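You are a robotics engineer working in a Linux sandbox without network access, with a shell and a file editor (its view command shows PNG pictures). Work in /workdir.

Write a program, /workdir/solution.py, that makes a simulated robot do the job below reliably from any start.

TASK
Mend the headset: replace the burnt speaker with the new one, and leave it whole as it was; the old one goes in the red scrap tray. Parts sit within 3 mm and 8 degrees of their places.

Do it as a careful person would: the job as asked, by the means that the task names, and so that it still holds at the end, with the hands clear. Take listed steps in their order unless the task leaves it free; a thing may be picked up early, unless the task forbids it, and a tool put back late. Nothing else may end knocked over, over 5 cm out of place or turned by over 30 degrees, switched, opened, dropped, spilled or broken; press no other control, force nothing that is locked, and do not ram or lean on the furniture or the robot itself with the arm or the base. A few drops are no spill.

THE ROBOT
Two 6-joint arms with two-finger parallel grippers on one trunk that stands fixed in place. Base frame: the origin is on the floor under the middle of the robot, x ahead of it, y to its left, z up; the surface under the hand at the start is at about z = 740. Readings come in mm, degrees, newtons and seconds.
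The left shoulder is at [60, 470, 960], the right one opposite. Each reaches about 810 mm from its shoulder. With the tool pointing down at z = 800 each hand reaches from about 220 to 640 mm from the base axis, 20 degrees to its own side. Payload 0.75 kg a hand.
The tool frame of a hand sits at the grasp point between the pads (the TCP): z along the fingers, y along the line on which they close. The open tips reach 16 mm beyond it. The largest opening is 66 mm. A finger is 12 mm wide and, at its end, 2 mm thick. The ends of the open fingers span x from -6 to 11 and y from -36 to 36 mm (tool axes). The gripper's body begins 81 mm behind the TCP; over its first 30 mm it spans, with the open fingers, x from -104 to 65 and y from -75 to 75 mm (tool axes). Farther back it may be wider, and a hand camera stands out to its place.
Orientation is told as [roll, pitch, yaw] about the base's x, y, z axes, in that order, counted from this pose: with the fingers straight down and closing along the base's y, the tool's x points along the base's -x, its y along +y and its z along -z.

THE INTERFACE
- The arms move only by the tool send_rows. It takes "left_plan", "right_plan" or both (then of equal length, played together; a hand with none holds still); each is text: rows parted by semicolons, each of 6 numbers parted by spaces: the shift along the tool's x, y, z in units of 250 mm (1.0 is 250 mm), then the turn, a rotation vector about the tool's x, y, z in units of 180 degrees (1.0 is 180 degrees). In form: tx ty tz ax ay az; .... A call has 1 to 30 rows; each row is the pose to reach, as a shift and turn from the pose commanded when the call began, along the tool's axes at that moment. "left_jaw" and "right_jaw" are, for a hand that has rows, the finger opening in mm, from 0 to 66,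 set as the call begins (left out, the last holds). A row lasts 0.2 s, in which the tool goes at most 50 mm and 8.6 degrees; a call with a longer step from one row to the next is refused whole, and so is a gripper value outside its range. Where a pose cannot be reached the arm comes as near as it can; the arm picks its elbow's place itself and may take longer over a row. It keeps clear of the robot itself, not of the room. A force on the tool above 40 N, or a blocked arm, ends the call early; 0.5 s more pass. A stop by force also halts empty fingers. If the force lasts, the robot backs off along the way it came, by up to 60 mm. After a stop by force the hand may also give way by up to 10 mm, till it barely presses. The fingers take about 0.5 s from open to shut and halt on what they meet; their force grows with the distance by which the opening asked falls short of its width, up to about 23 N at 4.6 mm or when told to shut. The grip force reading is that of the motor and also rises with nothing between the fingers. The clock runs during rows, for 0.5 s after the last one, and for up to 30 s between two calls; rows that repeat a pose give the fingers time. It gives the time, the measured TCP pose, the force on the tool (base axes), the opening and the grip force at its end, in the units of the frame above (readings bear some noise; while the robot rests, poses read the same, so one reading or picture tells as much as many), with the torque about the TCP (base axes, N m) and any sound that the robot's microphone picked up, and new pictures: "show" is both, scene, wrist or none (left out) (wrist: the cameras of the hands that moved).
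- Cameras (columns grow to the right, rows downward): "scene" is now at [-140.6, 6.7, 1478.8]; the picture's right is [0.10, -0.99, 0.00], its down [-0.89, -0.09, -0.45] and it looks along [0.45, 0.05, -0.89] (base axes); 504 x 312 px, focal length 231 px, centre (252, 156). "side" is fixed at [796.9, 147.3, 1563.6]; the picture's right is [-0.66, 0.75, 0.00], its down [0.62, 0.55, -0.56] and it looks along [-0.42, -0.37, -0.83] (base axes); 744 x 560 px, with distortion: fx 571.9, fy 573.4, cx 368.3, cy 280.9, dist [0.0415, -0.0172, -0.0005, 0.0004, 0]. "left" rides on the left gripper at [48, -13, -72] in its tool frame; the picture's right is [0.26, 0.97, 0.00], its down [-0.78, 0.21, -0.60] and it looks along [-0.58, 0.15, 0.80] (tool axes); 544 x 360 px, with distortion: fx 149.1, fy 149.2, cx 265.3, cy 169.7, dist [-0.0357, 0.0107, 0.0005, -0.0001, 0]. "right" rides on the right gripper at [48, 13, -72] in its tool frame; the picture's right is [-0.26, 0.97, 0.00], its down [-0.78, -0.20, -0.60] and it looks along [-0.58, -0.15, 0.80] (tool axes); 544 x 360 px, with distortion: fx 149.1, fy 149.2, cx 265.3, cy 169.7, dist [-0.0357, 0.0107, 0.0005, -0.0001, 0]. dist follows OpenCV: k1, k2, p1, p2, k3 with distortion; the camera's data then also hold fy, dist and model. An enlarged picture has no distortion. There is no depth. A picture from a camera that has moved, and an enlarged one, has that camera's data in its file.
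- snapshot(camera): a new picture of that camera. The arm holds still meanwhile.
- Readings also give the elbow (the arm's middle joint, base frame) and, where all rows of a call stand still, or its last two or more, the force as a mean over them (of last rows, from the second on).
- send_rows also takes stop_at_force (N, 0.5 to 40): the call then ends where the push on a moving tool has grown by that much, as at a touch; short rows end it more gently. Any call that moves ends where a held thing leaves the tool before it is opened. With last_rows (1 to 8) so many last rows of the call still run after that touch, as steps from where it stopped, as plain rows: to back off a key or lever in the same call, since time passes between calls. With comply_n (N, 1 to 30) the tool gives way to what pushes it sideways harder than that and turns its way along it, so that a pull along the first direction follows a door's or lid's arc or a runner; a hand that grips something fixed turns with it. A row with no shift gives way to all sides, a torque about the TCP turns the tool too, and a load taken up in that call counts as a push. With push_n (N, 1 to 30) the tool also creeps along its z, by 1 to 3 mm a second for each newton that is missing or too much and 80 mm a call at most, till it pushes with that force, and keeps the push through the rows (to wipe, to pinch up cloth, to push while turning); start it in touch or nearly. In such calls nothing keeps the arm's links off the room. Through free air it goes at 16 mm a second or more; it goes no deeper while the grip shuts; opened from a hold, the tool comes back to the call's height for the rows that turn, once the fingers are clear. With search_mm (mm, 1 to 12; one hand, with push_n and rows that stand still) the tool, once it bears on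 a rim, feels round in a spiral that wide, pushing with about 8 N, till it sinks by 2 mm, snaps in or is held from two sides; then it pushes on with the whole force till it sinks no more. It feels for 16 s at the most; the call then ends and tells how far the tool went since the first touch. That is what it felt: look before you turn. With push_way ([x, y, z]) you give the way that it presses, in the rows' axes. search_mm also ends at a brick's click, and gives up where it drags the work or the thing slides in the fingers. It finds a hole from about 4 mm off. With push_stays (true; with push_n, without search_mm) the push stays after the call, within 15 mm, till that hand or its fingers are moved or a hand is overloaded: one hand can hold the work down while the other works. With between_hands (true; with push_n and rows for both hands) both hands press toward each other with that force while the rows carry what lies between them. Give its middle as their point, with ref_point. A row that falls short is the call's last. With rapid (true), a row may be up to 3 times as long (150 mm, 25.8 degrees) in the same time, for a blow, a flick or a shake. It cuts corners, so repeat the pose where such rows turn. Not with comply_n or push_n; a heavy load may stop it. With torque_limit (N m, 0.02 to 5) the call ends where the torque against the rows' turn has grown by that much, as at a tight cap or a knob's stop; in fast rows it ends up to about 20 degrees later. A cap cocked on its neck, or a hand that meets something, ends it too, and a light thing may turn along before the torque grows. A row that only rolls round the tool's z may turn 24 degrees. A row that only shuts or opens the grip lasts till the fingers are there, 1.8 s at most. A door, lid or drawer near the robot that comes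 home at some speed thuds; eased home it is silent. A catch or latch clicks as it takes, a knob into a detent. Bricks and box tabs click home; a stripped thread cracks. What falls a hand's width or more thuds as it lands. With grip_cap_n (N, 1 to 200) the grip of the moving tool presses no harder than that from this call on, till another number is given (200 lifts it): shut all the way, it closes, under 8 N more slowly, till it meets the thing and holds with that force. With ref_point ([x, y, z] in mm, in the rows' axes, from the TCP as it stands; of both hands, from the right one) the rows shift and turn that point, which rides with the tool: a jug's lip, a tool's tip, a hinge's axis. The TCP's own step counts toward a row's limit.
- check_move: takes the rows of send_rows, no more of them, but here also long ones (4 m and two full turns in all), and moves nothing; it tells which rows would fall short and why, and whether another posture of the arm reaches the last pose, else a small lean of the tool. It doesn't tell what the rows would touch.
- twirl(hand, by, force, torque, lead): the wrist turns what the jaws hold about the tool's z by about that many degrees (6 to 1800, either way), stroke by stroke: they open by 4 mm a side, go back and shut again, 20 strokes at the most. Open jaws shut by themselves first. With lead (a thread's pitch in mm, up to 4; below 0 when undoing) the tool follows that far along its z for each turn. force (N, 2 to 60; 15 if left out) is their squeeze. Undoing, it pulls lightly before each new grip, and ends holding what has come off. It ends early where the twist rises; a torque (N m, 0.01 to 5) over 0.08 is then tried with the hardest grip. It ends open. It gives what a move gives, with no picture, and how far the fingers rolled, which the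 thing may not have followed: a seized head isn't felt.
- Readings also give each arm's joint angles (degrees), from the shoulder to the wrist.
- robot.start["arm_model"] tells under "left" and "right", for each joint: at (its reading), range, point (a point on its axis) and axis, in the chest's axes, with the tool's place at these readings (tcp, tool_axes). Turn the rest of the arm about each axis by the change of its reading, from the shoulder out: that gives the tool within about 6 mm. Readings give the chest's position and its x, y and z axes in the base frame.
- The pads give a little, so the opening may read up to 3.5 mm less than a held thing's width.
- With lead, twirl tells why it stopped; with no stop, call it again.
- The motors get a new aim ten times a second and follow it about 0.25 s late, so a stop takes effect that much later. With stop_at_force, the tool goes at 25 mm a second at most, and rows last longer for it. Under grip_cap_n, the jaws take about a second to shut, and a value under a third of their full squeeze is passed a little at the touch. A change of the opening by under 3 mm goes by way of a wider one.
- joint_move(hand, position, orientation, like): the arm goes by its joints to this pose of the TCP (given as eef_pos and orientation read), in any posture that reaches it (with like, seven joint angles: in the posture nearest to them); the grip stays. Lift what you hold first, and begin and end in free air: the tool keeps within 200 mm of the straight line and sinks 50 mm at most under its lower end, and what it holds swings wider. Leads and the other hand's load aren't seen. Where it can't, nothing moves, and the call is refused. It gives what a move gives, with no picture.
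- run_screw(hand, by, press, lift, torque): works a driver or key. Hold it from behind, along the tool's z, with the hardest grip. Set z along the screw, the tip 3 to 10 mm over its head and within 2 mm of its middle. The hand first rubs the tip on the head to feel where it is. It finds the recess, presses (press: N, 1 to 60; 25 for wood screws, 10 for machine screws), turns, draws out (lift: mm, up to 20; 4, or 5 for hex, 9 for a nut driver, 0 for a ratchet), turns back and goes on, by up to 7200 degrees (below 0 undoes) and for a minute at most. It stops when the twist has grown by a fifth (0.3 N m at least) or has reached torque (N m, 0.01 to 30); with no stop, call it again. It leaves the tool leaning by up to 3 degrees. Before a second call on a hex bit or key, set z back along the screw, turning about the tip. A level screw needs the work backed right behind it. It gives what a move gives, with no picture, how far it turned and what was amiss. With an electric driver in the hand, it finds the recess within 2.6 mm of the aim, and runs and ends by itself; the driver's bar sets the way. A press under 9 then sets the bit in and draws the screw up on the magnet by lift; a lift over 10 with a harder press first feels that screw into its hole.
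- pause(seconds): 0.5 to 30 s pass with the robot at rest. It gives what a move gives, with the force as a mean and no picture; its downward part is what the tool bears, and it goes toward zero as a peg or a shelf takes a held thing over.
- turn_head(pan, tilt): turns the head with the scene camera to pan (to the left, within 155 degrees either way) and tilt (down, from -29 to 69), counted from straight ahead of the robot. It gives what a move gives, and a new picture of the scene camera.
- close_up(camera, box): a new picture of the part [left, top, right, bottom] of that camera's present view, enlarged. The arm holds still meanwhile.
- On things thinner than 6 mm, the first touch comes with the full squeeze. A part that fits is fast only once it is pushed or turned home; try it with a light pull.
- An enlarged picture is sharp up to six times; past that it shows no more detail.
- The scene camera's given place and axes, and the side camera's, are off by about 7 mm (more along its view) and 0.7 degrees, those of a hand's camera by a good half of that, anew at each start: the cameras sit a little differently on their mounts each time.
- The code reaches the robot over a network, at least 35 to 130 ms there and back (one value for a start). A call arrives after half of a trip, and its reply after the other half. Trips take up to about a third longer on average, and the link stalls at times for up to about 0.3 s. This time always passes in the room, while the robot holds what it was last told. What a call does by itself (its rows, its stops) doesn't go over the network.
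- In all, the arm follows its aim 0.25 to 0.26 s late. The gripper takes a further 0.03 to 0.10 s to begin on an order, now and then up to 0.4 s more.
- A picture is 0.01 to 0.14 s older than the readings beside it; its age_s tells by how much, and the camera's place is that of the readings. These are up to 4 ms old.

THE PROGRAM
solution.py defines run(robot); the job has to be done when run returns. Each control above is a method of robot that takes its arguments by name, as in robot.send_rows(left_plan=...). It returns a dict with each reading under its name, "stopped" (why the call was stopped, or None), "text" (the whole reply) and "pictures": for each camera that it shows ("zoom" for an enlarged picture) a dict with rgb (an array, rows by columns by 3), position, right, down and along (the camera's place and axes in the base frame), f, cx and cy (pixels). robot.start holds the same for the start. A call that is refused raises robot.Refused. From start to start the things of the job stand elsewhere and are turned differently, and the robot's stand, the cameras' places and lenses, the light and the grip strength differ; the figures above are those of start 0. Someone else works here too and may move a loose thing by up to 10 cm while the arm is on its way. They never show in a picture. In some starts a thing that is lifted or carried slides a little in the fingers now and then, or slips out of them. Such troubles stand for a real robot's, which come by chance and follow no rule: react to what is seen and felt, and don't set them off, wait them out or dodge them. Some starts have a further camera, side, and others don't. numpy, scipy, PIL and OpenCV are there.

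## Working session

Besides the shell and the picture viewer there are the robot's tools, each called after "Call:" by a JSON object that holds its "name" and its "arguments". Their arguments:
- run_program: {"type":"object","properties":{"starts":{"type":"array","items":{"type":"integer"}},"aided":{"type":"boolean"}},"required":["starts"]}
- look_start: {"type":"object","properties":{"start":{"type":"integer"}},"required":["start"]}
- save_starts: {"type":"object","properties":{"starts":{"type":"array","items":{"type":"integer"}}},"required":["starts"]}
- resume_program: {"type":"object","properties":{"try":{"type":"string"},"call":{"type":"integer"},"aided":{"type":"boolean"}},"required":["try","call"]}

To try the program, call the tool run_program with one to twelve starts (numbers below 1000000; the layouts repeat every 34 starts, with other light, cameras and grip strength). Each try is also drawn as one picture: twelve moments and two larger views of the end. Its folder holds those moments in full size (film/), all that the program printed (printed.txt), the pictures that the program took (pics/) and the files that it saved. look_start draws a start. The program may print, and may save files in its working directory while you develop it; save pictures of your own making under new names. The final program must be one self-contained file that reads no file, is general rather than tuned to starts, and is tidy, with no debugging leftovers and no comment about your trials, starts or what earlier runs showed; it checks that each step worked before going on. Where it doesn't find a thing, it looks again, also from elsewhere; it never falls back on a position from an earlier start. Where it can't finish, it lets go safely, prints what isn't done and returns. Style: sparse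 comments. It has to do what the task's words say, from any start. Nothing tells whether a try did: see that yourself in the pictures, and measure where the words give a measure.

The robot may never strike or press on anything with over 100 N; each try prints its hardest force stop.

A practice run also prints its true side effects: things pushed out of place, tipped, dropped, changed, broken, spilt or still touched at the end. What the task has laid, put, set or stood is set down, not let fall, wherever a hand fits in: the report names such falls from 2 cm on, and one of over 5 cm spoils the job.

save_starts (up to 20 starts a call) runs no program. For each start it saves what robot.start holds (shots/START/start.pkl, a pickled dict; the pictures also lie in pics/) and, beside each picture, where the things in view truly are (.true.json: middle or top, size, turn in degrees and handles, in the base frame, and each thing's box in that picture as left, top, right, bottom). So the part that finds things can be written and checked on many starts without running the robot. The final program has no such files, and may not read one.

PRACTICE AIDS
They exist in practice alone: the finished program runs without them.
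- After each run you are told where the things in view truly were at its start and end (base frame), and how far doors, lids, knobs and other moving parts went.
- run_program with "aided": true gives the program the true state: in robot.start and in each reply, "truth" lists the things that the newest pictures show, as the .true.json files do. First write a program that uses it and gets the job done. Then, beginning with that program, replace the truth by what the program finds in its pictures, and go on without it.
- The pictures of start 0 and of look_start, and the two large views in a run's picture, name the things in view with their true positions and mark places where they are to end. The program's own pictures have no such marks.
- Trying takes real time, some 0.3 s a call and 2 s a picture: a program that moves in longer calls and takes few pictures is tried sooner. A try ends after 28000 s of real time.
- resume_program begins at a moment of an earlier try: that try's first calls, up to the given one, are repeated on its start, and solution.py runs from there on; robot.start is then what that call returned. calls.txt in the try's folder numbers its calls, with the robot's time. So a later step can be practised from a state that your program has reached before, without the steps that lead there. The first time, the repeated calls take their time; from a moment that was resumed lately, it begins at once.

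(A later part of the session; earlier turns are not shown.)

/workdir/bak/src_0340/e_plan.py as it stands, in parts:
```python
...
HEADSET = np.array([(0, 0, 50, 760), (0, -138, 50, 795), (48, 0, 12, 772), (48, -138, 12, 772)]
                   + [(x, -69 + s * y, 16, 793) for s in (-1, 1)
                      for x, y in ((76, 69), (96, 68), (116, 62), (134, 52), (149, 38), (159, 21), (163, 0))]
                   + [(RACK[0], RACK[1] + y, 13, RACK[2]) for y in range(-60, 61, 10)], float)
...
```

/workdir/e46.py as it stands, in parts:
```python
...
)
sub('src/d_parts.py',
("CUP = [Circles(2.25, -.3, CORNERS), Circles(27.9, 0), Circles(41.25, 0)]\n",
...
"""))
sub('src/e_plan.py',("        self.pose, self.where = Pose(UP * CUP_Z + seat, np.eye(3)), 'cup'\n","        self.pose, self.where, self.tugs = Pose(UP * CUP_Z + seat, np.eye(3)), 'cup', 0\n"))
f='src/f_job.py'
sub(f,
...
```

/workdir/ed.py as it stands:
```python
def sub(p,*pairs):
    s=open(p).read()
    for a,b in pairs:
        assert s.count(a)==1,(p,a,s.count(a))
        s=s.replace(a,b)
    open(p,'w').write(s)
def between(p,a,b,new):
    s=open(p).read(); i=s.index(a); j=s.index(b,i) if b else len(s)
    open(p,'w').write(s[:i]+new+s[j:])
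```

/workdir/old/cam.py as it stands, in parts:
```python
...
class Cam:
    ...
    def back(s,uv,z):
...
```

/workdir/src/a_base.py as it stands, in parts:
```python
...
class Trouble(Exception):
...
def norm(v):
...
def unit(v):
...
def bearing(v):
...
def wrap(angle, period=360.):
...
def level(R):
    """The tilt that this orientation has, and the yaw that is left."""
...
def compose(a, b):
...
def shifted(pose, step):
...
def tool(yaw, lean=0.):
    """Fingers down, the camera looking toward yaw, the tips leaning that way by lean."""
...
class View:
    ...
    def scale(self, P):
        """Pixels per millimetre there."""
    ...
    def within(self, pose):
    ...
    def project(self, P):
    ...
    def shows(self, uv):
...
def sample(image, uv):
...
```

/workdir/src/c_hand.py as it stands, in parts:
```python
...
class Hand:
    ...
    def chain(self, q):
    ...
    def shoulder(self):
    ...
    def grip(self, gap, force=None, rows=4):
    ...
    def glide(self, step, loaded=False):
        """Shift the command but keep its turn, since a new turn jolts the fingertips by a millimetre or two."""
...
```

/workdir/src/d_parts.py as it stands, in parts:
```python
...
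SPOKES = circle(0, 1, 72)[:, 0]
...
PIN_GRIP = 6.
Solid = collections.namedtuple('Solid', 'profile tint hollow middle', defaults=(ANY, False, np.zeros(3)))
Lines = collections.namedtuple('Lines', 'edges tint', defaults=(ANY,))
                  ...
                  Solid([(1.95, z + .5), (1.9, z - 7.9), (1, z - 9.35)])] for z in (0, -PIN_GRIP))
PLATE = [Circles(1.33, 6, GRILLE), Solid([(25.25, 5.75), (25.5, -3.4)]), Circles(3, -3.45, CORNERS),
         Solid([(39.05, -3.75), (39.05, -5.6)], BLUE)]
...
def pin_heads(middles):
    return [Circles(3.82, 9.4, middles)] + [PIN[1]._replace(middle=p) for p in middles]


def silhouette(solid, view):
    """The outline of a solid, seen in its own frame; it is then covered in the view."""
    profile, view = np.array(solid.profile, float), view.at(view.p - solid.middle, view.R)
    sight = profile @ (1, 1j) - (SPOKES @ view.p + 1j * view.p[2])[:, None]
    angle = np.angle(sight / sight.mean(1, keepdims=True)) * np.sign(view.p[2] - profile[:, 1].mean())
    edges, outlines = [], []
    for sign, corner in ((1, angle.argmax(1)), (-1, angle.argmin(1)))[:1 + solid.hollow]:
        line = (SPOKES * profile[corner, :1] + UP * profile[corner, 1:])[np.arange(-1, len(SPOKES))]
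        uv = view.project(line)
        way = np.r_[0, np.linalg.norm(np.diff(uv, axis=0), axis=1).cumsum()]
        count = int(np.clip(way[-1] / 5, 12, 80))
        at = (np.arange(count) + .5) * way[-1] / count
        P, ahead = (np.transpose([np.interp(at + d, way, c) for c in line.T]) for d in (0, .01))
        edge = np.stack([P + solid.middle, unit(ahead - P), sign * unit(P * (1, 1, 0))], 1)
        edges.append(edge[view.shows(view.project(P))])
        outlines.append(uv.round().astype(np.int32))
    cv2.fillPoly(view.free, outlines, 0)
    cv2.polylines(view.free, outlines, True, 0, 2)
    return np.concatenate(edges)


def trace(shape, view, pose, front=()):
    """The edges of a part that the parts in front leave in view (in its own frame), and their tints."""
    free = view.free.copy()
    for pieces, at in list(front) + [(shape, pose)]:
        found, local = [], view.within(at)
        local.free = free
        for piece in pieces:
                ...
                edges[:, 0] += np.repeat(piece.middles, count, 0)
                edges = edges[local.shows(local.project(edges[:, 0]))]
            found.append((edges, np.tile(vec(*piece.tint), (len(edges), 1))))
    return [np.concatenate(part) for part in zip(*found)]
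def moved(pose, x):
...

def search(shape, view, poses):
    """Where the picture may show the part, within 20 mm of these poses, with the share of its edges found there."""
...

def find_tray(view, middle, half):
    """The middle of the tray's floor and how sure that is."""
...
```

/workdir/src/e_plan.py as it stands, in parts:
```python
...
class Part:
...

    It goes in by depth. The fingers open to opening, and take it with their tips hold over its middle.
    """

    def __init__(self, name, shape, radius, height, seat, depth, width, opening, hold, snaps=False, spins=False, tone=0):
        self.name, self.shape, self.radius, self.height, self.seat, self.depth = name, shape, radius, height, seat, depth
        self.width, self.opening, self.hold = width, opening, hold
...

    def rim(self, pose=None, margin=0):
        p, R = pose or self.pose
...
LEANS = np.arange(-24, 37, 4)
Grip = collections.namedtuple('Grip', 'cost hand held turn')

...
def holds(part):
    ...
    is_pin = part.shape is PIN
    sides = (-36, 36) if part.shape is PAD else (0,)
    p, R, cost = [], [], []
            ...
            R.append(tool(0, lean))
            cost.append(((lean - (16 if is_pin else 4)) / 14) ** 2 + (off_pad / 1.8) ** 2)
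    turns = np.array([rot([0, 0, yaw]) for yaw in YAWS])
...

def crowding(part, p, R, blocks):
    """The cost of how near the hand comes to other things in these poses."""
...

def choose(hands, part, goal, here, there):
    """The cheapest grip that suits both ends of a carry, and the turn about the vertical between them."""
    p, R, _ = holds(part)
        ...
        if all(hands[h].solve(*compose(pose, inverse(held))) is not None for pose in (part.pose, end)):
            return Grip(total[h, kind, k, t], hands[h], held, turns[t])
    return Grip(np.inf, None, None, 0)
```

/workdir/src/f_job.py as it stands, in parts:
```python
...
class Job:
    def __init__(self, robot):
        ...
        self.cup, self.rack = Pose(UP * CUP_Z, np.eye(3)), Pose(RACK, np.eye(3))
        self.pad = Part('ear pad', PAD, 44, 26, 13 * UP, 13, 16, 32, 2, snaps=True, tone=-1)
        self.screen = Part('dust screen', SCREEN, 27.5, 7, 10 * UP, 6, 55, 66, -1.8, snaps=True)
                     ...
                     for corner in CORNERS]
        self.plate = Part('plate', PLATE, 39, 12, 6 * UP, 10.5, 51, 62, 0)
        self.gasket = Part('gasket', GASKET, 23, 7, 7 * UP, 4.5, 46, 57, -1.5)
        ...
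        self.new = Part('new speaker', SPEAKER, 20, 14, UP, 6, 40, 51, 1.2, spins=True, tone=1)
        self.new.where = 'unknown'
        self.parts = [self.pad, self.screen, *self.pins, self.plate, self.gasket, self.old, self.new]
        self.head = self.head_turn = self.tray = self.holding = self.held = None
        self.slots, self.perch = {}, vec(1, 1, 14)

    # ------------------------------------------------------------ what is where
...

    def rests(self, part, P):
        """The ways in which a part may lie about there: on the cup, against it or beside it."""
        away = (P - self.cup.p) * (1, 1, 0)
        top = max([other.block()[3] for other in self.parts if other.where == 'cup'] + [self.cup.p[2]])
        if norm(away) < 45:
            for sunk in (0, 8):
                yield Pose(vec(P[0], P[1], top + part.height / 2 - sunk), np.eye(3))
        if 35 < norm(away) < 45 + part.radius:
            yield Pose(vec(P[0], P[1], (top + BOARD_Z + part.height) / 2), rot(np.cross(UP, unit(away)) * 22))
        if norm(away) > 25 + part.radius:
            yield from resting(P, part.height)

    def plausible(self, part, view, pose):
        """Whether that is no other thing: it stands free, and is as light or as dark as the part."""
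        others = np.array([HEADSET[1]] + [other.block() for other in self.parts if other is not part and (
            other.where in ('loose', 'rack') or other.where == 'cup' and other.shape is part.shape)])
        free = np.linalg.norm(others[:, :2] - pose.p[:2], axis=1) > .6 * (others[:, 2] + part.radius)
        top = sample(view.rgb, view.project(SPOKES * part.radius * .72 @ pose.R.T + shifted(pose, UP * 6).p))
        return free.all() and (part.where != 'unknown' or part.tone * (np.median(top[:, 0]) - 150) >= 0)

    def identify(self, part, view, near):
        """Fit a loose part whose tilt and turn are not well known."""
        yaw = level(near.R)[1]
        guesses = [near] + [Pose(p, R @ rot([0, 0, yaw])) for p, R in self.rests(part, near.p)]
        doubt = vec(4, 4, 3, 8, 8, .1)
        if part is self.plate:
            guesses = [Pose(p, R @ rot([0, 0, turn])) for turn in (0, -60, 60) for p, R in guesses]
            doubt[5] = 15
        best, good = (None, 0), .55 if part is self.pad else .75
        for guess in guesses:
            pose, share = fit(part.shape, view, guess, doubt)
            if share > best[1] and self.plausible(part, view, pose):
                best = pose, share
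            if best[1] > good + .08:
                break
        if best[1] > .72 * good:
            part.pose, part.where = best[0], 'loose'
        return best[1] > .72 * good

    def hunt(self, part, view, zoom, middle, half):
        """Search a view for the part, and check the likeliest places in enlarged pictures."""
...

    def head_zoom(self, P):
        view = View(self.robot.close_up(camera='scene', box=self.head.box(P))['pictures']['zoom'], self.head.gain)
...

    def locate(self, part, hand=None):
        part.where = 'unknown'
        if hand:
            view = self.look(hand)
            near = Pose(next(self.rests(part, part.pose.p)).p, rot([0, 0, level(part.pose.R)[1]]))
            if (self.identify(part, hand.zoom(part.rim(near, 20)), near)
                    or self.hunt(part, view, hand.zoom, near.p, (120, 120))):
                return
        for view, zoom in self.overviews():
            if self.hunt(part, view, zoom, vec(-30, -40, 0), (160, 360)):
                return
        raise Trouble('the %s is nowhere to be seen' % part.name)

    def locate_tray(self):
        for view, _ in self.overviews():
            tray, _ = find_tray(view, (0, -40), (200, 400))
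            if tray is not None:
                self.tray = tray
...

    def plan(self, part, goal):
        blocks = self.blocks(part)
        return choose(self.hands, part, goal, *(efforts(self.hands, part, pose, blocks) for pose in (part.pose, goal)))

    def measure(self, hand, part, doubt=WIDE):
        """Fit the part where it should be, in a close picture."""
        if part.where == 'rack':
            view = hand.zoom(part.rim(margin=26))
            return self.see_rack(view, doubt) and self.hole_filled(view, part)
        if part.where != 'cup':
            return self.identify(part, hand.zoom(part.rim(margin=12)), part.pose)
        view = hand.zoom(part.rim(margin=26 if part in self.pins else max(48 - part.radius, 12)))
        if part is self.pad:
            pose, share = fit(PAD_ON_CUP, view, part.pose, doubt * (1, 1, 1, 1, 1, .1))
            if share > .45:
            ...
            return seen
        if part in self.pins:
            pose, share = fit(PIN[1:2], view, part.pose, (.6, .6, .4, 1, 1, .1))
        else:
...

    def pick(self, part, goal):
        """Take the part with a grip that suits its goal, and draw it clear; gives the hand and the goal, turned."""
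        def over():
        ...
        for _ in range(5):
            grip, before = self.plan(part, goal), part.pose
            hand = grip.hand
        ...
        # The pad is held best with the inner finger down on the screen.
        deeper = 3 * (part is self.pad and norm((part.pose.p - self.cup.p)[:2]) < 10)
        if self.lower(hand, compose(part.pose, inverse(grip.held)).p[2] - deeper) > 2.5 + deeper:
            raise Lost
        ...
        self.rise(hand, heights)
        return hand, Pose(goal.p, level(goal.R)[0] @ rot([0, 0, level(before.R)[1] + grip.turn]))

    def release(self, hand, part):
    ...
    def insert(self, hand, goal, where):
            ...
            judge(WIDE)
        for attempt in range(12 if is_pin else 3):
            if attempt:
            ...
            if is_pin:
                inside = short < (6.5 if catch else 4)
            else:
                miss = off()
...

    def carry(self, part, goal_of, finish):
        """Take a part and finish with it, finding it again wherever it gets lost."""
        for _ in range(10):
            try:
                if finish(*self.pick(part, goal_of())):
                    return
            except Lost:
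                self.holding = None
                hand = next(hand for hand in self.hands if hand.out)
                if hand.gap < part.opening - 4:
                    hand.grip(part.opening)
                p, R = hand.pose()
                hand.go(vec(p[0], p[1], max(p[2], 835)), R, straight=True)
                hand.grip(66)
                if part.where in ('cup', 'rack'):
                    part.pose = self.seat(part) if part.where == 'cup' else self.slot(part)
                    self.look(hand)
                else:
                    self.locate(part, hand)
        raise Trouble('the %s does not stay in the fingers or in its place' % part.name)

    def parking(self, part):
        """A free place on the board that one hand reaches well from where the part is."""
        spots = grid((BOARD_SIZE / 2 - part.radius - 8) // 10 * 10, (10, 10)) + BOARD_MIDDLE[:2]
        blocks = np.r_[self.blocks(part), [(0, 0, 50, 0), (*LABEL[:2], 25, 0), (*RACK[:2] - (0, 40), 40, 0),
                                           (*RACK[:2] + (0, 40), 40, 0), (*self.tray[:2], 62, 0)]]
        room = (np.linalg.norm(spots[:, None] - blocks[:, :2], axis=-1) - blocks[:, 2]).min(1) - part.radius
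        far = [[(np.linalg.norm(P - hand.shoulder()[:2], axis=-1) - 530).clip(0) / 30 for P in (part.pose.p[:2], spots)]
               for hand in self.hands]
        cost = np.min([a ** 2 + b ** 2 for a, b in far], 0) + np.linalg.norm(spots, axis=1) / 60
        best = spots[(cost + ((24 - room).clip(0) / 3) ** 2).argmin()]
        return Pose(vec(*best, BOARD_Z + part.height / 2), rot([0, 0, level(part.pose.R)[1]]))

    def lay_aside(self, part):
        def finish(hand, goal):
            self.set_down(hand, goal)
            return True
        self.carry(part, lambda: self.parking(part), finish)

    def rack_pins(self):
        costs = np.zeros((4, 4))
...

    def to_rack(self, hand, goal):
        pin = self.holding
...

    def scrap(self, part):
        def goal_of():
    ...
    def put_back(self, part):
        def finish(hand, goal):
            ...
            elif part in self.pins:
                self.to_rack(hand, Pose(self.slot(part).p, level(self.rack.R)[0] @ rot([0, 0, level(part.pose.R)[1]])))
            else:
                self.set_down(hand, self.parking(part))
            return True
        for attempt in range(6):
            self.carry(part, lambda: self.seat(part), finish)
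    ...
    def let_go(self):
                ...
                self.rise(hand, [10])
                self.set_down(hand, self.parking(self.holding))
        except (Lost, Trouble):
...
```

View /workdir/pics/m1.png

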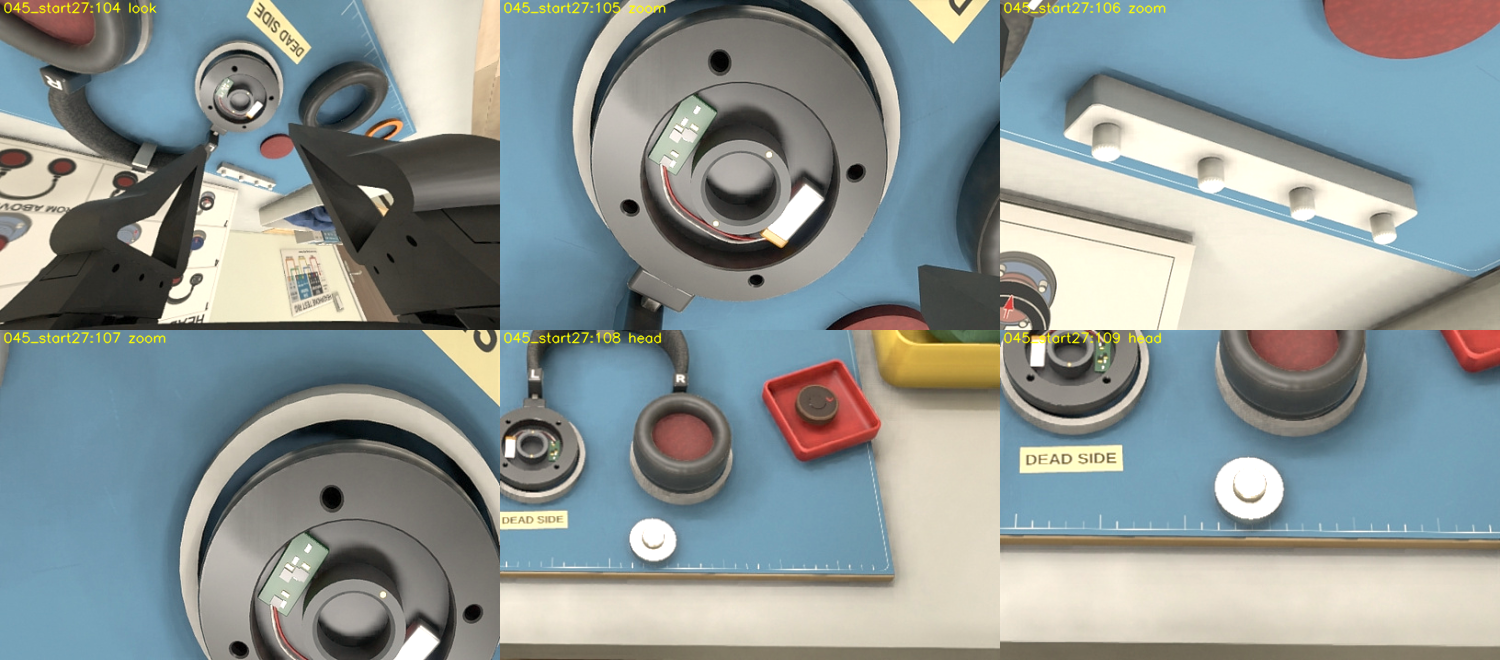

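```bash
cd /workdir && cat > e47.py <<'E'
from ed import *
D='src/d_parts.py'; P='src/e_plan.py'; J='src/f_job.py'
sub(D,("Solid = collections.namedtuple('Solid', 'profile tint hollow middle', defaults=(ANY, False, np.zeros(3)))",
       "Solid = collections.namedtuple('Solid', 'profile tint hollow at', defaults=(ANY, False, HERE))"),
("PLATE = [Circles(1.33","LAID = Pose(vec(-5, 0, 0), rot([0, 90, 0]))\nLYING_PIN = [solid._replace(at=LAID) for solid in PIN[1:]]\nPLATE = [Circles(1.33"),
("[PIN[1]._replace(middle=p) for p in middles]","[PIN[1]._replace(at=shifted(HERE, p)) for p in middles]"))
between(D,"def silhouette(","def trace(",'''def silhouette(solid, view):
    """The outline of a solid, seen in the frame of its part; it is then covered in the view."""
    profile, view = np.array(solid.profile, float), view.within(solid.at)
    rings, middle = SPOKES[:, None] * profile[:, :1] + UP * profile[:, 1:], UP * profile[:, 1].mean()
    points = rings.reshape(-1, 3)
    lines = [points[cv2.convexHull(np.float32(view.project(points)), returnPoints=False)[:, 0]]]
    if solid.hollow:
        sight = profile @ (1, 1j) - (SPOKES @ view.p + 1j * view.p[2])[:, None]
        angle = np.angle(sight / sight.mean(1, keepdims=True)) * np.sign((view.p - middle)[2])
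        lines.append(rings[np.arange(len(rings)), angle.argmin(1)])
    edges, outlines = [], []
    for line, out in zip(lines, ((1, 1, 1), (-1, -1, 0))):
        line = line[np.arange(-1, len(line))]
        uv = view.project(line)
        way = np.r_[0, np.linalg.norm(np.diff(uv, axis=0), axis=1).cumsum()]
        count = int(np.clip(way[-1] / 5, 12, 80))
        at = (np.arange(count) + .5) * way[-1] / count
        P, ahead = (np.transpose([np.interp(at + d, way, c) for c in line.T]) for d in (0, .01))
        edge = np.stack([P, unit(ahead - P), unit((P - middle) * out)], 1)[view.shows(view.project(P))]
        edges.append(edge @ solid.at.R.T + np.outer((1, 0, 0), solid.at.p))
        outlines.append(uv.round().astype(np.int32))
    cv2.fillPoly(view.free, outlines, 0)
    cv2.polylines(view.free, outlines, True, 0, 2)
    return np.concatenate(edges)


''')
sub(D,("edges = edges[local.shows(local.project(edges[:, 0]))]\n            found","edges = edges[local.shows(local.project(edges[:, 0])) & (local.p[2] > piece.z + 5)]\n            found"))
between(D,"def search(","def find_tray(",'''def toned(part, view, pose, steps=np.zeros((1, 3))):
    """After each of these shifts, whether the picture is as light or as dark there as the part."""
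    ring = (SPOKES[::6] * part.radius * .72 + UP * min(part.height / 3, 6)) @ pose.R.T + pose.p
    return part.tone * (np.median(sample(view.rgb, view.project(ring + steps[:, None]))[..., 0], 1) - 150) >= 0


def search(part, view, poses):
    """Where the picture may show the part, within 20 mm of these poses, with the share of its edges found there."""
    shifts, found = grid((20, 20, 0, 0, 0, 0), (2.5,) * 6), []
    for pose in poses:
        if view.shows(view.project(pose.p)) and view.scale(pose.p) > .45:
            steps = shifts[toned(part, view, pose, shifts[:, :3])]
            for turned in part.turned(pose) * (len(steps) > 0):
                score = scan(part.shape, view, turned, steps, 2.5)
                found.append((score.max(), moved(turned, steps[score.argmax()])))
    best = []
    for _, pose in sorted(found, key=lambda result: -result[0]):
        if len(best) < 14 and sum(norm(view.project(pose.p) - view.project(p)) < 6 for p, _ in best) < 3:
            best.append(pose)
    return [fit(part.shape, view, pose, part.doubt(2.5)) for pose in best]


''')
between(P,"    def __init__(self, name, shape","    def rim(",'''    def __init__(self, name, shape, radius, height, seat, depth, width, opening, hold, **traits):
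        self.name, self.shape, self.radius, self.height, self.seat, self.depth = name, shape, radius, height, seat, depth
        self.width, self.opening, self.hold = width, opening, hold
        self.pose, self.where, self.tugs = Pose(UP * CUP_Z + seat, np.eye(3)), 'cup', 0
        vars(self).update(traits)

    def like(self, **traits):
        other = copy.copy(self)
        vars(other).update(traits)
        return other

    def turned(self, pose):
        return [Pose(pose.p, pose.R @ rot([0, 0, turn])) for turn in self.turns]

    def doubt(self, aside):
        return vec(aside, aside, 3, 8, 8, 15 if len(self.turns) > 1 else .1)

''')
sub(P,("take it with their tips hold over its middle.\n    \"\"\"\n","""take it with their tips hold over its middle.
    Its upset is the part that stands in for it while it lies on its side or on its face.
    \"\"\"
    snaps, spins, tone, turns, good, upset, lie = False, False, 0, (0,), .75, None, None
"""),
("'cost hand held turn'","'cost hand held goal'"),
("sides = (-36, 36) if part.shape is PAD else (0,)","sides = (-36, 36) if part.radius > 40 else (0,) if part.lie is None else (0, -2.5, 2.5)"),
("(off_pad / 1.8) ** 2)","(off_pad / 1.8) ** 2 + abs(side) * (part.radius < 40))"),
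("hands[h], held, turns[t])","hands[h], held, end)"),("Grip(np.inf, None, None, 0)","Grip(np.inf, None, None, None)"),
("def choose(hands, part, goal, here, there):\n    \"\"\"The cheapest grip that suits both ends of a carry, and the turn about the vertical between them.\"\"\"",
'''def askew(part, period):
    """For a part that must be taken one way, the cost of each yaw of the hand."""
    return 0 if part.lie is None else (wrap(YAWS - level(part.pose.R)[1] - part.lie, period) / 9) ** 2


def choose(hands, part, goal, here, there):
    """The cheapest grip that suits both ends of a carry; the goal is turned to suit it, if the part spins."""'''),
("def crowding(","def leans(part):\n    return np.degrees(np.arcsin(holds(part)[1][..., 0, :1, 0, 2]))\n\n\ndef crowding(") )
sub(P,("def leans(part):\n    return np.degrees(np.arcsin(holds(part)[1][..., 0, :1, 0, 2]))\n\n\n",""))
sub(J,("13, 16, 32, 2, snaps=True, tone=-1)","13, 16, 32, 2, snaps=True, tone=-1, good=.55)"),
("10.5, 51, 62, 0)","10.5, 51, 62, 0, turns=(0, -60, 60))"),
("        self.new.where = 'unknown'\n","""        self.new.where = 'unknown'
        for pin in self.pins:
            pin.upset = Part('pin', LYING_PIN, 4.5, 9, pin.seat, 0, 9, 18, -3.7, tone=1, turns=range(0, 360, 30), good=.85,
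                             lie=0, where='unknown')
"""))
between(J,"    def rests(","    def head_zoom(",'''    def rests(self, part, P):
        """The ways in which a part may lie about there: on the cup, against it or beside it; a pin, on anything."""
        if part.shape is LYING_PIN:
            blocks = self.blocks()
            tops = np.sort(np.r_[ground(P), blocks[np.linalg.norm(blocks[:, :2] - P[:2], axis=1) < blocks[:, 2] + 20, 3]])
            yield from (Pose(vec(P[0], P[1], top + 4.5), np.eye(3)) for top in tops[np.diff(tops, prepend=0) > 4])
            return
        away = (P - self.cup.p) * (1, 1, 0)
        top = max([other.block()[3] for other in self.parts if other.where == 'cup'] + [self.cup.p[2]])
        if norm(away) < 45:
            for sunk in (0, 8):
                yield Pose(vec(P[0], P[1], top + part.height / 2 - sunk), np.eye(3))
        if 35 < norm(away) < 45 + part.radius:
            yield Pose(vec(P[0], P[1], (top + BOARD_Z + part.height) / 2), rot(np.cross(UP, unit(away)) * 22))
        if norm(away) > 25 + part.radius:
            yield from resting(P, part.height)

    def plausible(self, part, view, pose):
        """Whether that is no other thing: it stands free, and is as light or as dark as the part."""
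        others = np.array([HEADSET[1]] + [other.block() for other in self.parts if other is not part and (
            other.where in ('loose', 'rack') or other.where == 'cup' and other.radius == part.radius)])
        others = others[(others[:, 2] < 5) | (part.radius > 5)]
        apart = np.linalg.norm(others[:, :2] - pose.p[:2], axis=1)
        if part.radius < 5:
            tops = view.project(others[:, [0, 1, 3]] - 4.5 * UP)
            apart = np.linalg.norm(tops - view.project(pose.p), axis=1) / view.scale(pose.p)
        return (apart > .6 * (others[:, 2] + part.radius)).all() and (part.where != 'unknown' or toned(part, view, pose)[0])

    def identify(self, part, view, near):
        """Fit a loose part whose tilt and turn are not well known."""
        guesses = [near] + [Pose(p, R @ rot([0, 0, level(near.R)[1]])) for p, R in self.rests(part, near.p)]
        best = None, 0
        for guess in itertools.chain(*zip(*map(part.turned, guesses))):
            pose, share = fit(part.shape, view, guess, part.doubt(4))
            if share > best[1] and self.plausible(part, view, pose):
                best = pose, share
            if best[1] > part.good + .08:
                break
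        if best[1] > .72 * part.good:
            part.pose, part.where = best[0], 'loose'
        return best[1] > .72 * part.good

    def hunt(self, part, view, zoom, middle, half):
        """Search a view for the part, and check the likeliest places in enlarged pictures."""
        turn = rot([0, 0, level(part.pose.R)[1]])
        poses = [Pose(p, R @ turn) for cell in grid(half, (40, 40)) for p, R in self.rests(part, np.r_[cell + middle[:2], 0])]
        found = [(pose, share) for pose, share in search(part, view, poses)
                 if share > .35 and self.plausible(part, view, pose)]
        tried = []
        for pose, _ in sorted(found, key=lambda result: -result[1]):
            if len(tried) < 3 and all(norm(pose.p - p) > 15 for p in tried):
                tried.append(pose.p)
                if self.identify(part, zoom(part.rim(pose, 10)), pose):
                    return True
        return False

    def standing(self, hand, pin):
        """Whether the pin stands in its hole, in the cup or in the rack."""
        for where, hole in (('cup', self.seat(pin)), ('rack', self.slot(pin))):
            if norm((hole.p - hand.pose().p)[:2]) < 90:
                view = hand.zoom(pin.rim(hole, 26))
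                if where == 'cup':
                    self.see_cup(view, WIDE)
                    pose, share = fit(PIN[:2], view, shifted(self.seat(pin), 2.5 * UP), (.7, .7, 2.2, 4, 4, .1))
                    found = share > .6 and toned(pin.upset, view, shifted(pose, 5 * UP))[0]
                else:
                    pose, share = fit(PIN[:1], view, hole, (2, 2, 2, 3, 3, .1))
                    found = share > .4 and self.hole_filled(view, pin)
                if found:
                    pin.where, pin.pose = where, pose
                    return True
        return False

''')
between(J,"    def locate(self","    def locate_tray(",'''    def locate(self, part, hand=None):
        """Find the part, right way up or upset."""
        forms = [form for form in (part not in self.pins and part, hand and part.upset) if form]
        for form in [part] + forms:
            form.where = 'unknown'
        if hand:
            view = self.look(hand)
            if part in self.pins and self.standing(hand, part):
                return
            if any(self.hunt(form, view, hand.zoom, part.pose.p, (120, 120)) for form in forms):
                return
        for view, zoom in self.overviews():
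            if any(self.hunt(form, view, zoom, vec(-30, -40, 0), (160, 360)) for form in forms):
                return
        raise Trouble('the %s is nowhere to be seen' % part.name)

''')
between(J,"    def plan(self","    def measure(",'''    def plan(self, part, goal):
        here, there = (efforts(self.hands, part, pose, self.blocks(part)) for pose in (part.pose, goal))
        return choose(self.hands, part, goal, here + askew(part, 180), there)

    def plan_swing(self, part, upset):
        """A grip with the tips leaning back, from which the upset part can be swung up."""
        here = efforts(self.hands, upset, upset.pose, self.blocks()) + askew(upset, 360)
        leans = np.degrees(np.arcsin(holds(upset)[1][:, :1, 0, 2]))
        there = ((leans + 20).clip(0) / 6) ** 2 + 0 * here
        if part in self.pins:
            there += efforts(self.hands, part, self.slot(part), self.blocks()).min((1, 2), keepdims=True)
        return choose(self.hands, upset, upset.pose, here, there - there.min())

''')
sub(J,('''    def pick(self, part, goal):
        """Take the part with a grip that suits its goal, and draw it clear; gives the hand and the goal, turned."""''',
'''    def pick(self, part, plan):
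        """Take the part as planned and draw it clear; gives the hand and the part's goal."""'''),
("grip, before = self.plan(part, goal), part.pose","grip, before = plan(), part.pose"),
("        return hand, Pose(goal.p, level(goal.R)[0] @ rot([0, 0, level(before.R)[1] + grip.turn]))\n","        return hand, grip.goal\n"),
("        if part in self.pins:\n            self.close_in(hand, over, .9,","        if part.radius < 5:\n            self.close_in(hand, over, .9,"),
("        deeper = 3 * (part is self.pad and norm((part.pose.p - self.cup.p)[:2]) < 10)\n",
 "        deeper = 3 * (part is self.pad and norm((part.pose.p - self.cup.p)[:2]) < 10) + (part.lie is not None)\n"),
("fit(PIN[1:2], view, part.pose, (.6, .6, .4, 1, 1, .1))","fit(PIN[1:2], view, part.pose, (.6, .6, 1.8 if part.tugs else .4, 1, 1, .1))"),
("        for attempt in range(12 if is_pin else 3):","        for attempt in range(12 if is_pin else 6 if part is self.plate else 3):"),
("                inside = short < (6.5 if catch else 4)\n","""                # Held deep, a pin is in once the fingertips touch down.
                tips = hand.pose().p[2] - 5 * abs(home.R[2, 0]) - goal_of(part).p[2]
                inside = short < (6.5 if catch else 4) or short < 7 and tips < 2
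"""))
between(J,"    def carry(self","    def rack_pins(",'''    def carry(self, part, goal_of, finish):
        """Take a part and finish with it, finding it again wherever it gets lost."""
        for attempt in range(16):
            try:
                if part.where == 'unknown':
                    self.right(part)
                    if part.where == 'rack' and finish == self.to_rack:
                        return
                elif finish(*self.pick(part, lambda goal=goal_of(): self.plan(part, goal))):
                    return
            except Lost:
                lost, self.holding = self.holding or (part.upset if part.where == 'unknown' else part), None
                hand = next(hand for hand in self.hands if hand.out)
                if hand.gap < lost.opening - 4:
                    hand.grip(lost.opening)
                p, R = hand.pose()
                hand.go(vec(p[0], p[1], max(p[2], 835)), R, straight=True)
                hand.grip(66)
                if part.where in ('cup', 'rack') and attempt % 3 < 2:
                    part.pose = self.seat(part) if part.where == 'cup' else self.slot(part)
                    self.look(hand)
                else:
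                    part.pose = Pose(lost.pose.p, part.pose.R)
                    self.travel(hand, self.station(hand, lost.pose.p, 835))
                    self.locate(part, hand)
        raise Trouble('the %s does not stay in the fingers or in its place' % part.name)

    def right(self, part):
        """Turn an upset part the right way up, or else lay it where that can be done."""
        upset = part.upset
        options = [(self.plan_swing(part, upset).cost, None, None)]
        forms = [upset] + [upset.like(width=19, opening=36, lie=90)] * (part in self.pins)
        for hands in (self.hands[:1], self.hands[1:], self.hands) * bool(options[0][0] > 10):
            for yaw in range(0, 360, 40):
                goal = Pose(self.parking(upset, hands, 30).p, rot([0, 0, yaw]))
                after = min(self.plan_swing(part, upset.like(pose=goal)).cost, 40)
                options += [(self.plan(form, goal).cost + after + form.width / 3, form, goal) for form in forms]
        _, form, goal = min(options, key=lambda option: option[0])
        if form:
            self.set_down(*self.pick(form, lambda: self.plan(form, goal)))
            upset.pose = form.pose
            return
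        hand, _ = self.pick(upset, lambda: self.plan_swing(part, upset))
        self.holding, self.held, part.where = part, compose(self.held, LAID), 'hand'
        self.swing_up(hand)
        self.to_rack(hand)

    def swing_up(self, hand):
        """Stand the held pin up: the board's far edge holds its tip while the hand draws back."""
        def upright():
            return bearing(-self.held.R[[2, 0], 2])

        def look():
            self.see_held(hand, hand.zoom(self.holding.rim(margin=8)))
            return shifted(self.held, -9.5 * UP)
        edge = BOARD_MIDDLE + (BOARD_SIZE[0] / 2, 245 if hand.side == 'left' else -240, -3)
        R = tool(0, np.clip(upright() - 42, 24, 36))
        self.stand_off(hand, Pose(edge + (18, 0, 12), R))
        self.look(hand)
        start = Pose(edge + (7, 0, 0) - R @ look().p, R)
        self.close_in(hand, lambda: start, 1.5)
        hand.grip(0, 3)
        for _ in range(26):
            tip = compose(hand.pose(), look()).p
            if upright() < 27 or tip[0] < edge[0] - 8:
                break
            hand.glide(vec(-1.5, 0, np.clip((edge - tip)[2], -1, 2)))
        hand.grip(0, 25)
        hand.go(hand.pose().p + (4, 0, 0), R)
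        self.rise(hand, [22])
        look()
        if not -5 < upright() < 42:
            self.set_down(hand, self.parking(self.holding, [hand]))
            raise Lost

    def parking(self, part, hands=None, room=24):
        """A free place on the board that these hands reach well; if none are given, the hand that reaches the part."""
        spots = grid((BOARD_SIZE / 2 - max(part.radius, 20) - 8) // 10 * 10, (10, 10)) + BOARD_MIDDLE[:2]
        blocks = np.r_[self.blocks(part), [(0, 0, 50, 0), (*LABEL[:2], 25, 0), (*RACK[:2] - (0, 40), 40, 0),
                                           (*RACK[:2] + (0, 40), 40, 0), (*self.tray[:2], 62, 0)]]
        free = (np.linalg.norm(spots[:, None] - blocks[:, :2], axis=-1) - blocks[:, 2]).min(1) - part.radius

        def far(hand, P):
            return ((np.linalg.norm(P - hand.shoulder()[:2], axis=-1) - 530 + 15 * (room - 24)).clip(0) / 30) ** 2
        if hands:
            cost = sum(far(hand, spots) for hand in hands)
        else:
            cost = np.min([far(hand, part.pose.p[:2]) + far(hand, spots) for hand in self.hands], 0)
        best = spots[(cost + np.linalg.norm(spots, axis=1) / 60 + ((room - free).clip(0) / 3) ** 2).argmin()]
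        return Pose(vec(*best, BOARD_Z + part.height / 2), rot([0, 0, level(part.pose.R)[1]]))

    def lay_aside(self, part):
        def finish(hand, goal):
            self.set_down(hand, goal)
            return True
        self.carry(part, lambda: self.parking(part), finish)

''')
between(J,"    def to_rack(","    def scrap(",'''    def to_rack(self, hand, goal=None):
        pin = self.holding
        if goal is None:
            turn = bearing(self.slot(pin).p - hand.shoulder()) - bearing(-hand.pose().R[:, 0])
            goal = Pose(self.slot(pin).p, rot([0, 0, level(pin.pose.R)[1] + turn]))
        if not self.insert(hand, goal, 'rack'):
            raise Trouble('the pin does not go into the rack')
        if not self.measure(hand, pin):
            pin.where = 'loose'
            raise Lost
        return True

''')
sub(J,("                self.to_rack(hand, Pose(self.slot(part).p, level(self.rack.R)[0] @ rot([0, 0, level(part.pose.R)[1]])))","                self.to_rack(hand)"),
("                self.set_down(hand, self.parking(part))\n            return True\n        for attempt","                self.set_down(hand, self.parking(part, [hand]))\n            return True\n        for attempt"),
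("self.set_down(hand, self.parking(self.holding))","self.set_down(hand, self.parking(self.holding, [hand]))"))
E
python3 e47.py && python3 -c "import dev" && sed -n '/def pick/,/def release/p' src/f_job.py
```

```text
    def pick(self, part, plan):
        """Take the part as planned and draw it clear; gives the hand and the part's goal."""
        def over():
            p, R = compose(part.pose, inverse(grip.held))
            return Pose(vec(p[0], p[1], part.block()[3] + 3.5), R)
        for _ in range(5):
            grip, before = plan(), part.pose
            hand = grip.hand
            if hand is None or grip.cost > 150:
                raise Trouble('no hand gets at the %s' % part.name)
            self.stand_off(hand, over())
            if abs(hand.gap - part.opening) > 2:
                hand.grip(part.opening)
            self.look(hand)
            if not self.measure(hand, part):
                raise Lost
            if norm(part.pose.p - before.p) < 9 and norm(rotvec(part.pose.R @ before.R.T)) < 7:
                break
        if part.radius < 5:
            self.close_in(hand, over, .9, lambda: self.measure(hand, part, NARROW) or self.measure(hand, part))
        else:
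            self.close_in(hand, over, 1.2)
        # The pad is held best with the inner finger down on the screen.
        deeper = 3 * (part is self.pad and norm((part.pose.p - self.cup.p)[:2]) < 10) + (part.lie is not None)
        if self.lower(hand, compose(part.pose, inverse(grip.held)).p[2] - deeper) > 2.5 + deeper:
            raise Lost
        if part in self.pins and self.measure(hand, part, 2 * NARROW):
            if abs(compose(inverse(hand.pose()), part.pose).p - grip.held.p)[0] > 2.2:
                raise Lost
        hand.grip(0, 25 if part.snaps else 15, 7)
        if not part.width - 4 < hand.gap < part.width + 3:
            raise Lost
        self.holding, loose = part, part.where == 'loose'
        self.held = compose(inverse(hand.pose()), part.pose)
        if part.snaps and norm(part.pose.p - self.seat(part).p) < 7:
            p, R = hand.pose()
            # A hard pull cocks the part, so a fresh grip is tried before a harder pull.
            part.tugs += 1
            if not self.work(hand, Pose(p + 20 * UP, R), 1, np.clip(6 + 3 * part.tugs, 11, 20)):
                hand.go(p + UP, R, straight=True)
                raise Lost
            heights = [5]
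        else:
            heights = [8] if loose else [4, 9, 15]
        part.where = 'hand'
        self.rise(hand, heights)
        return hand, grip.goal

    def release(self, hand, part):
```

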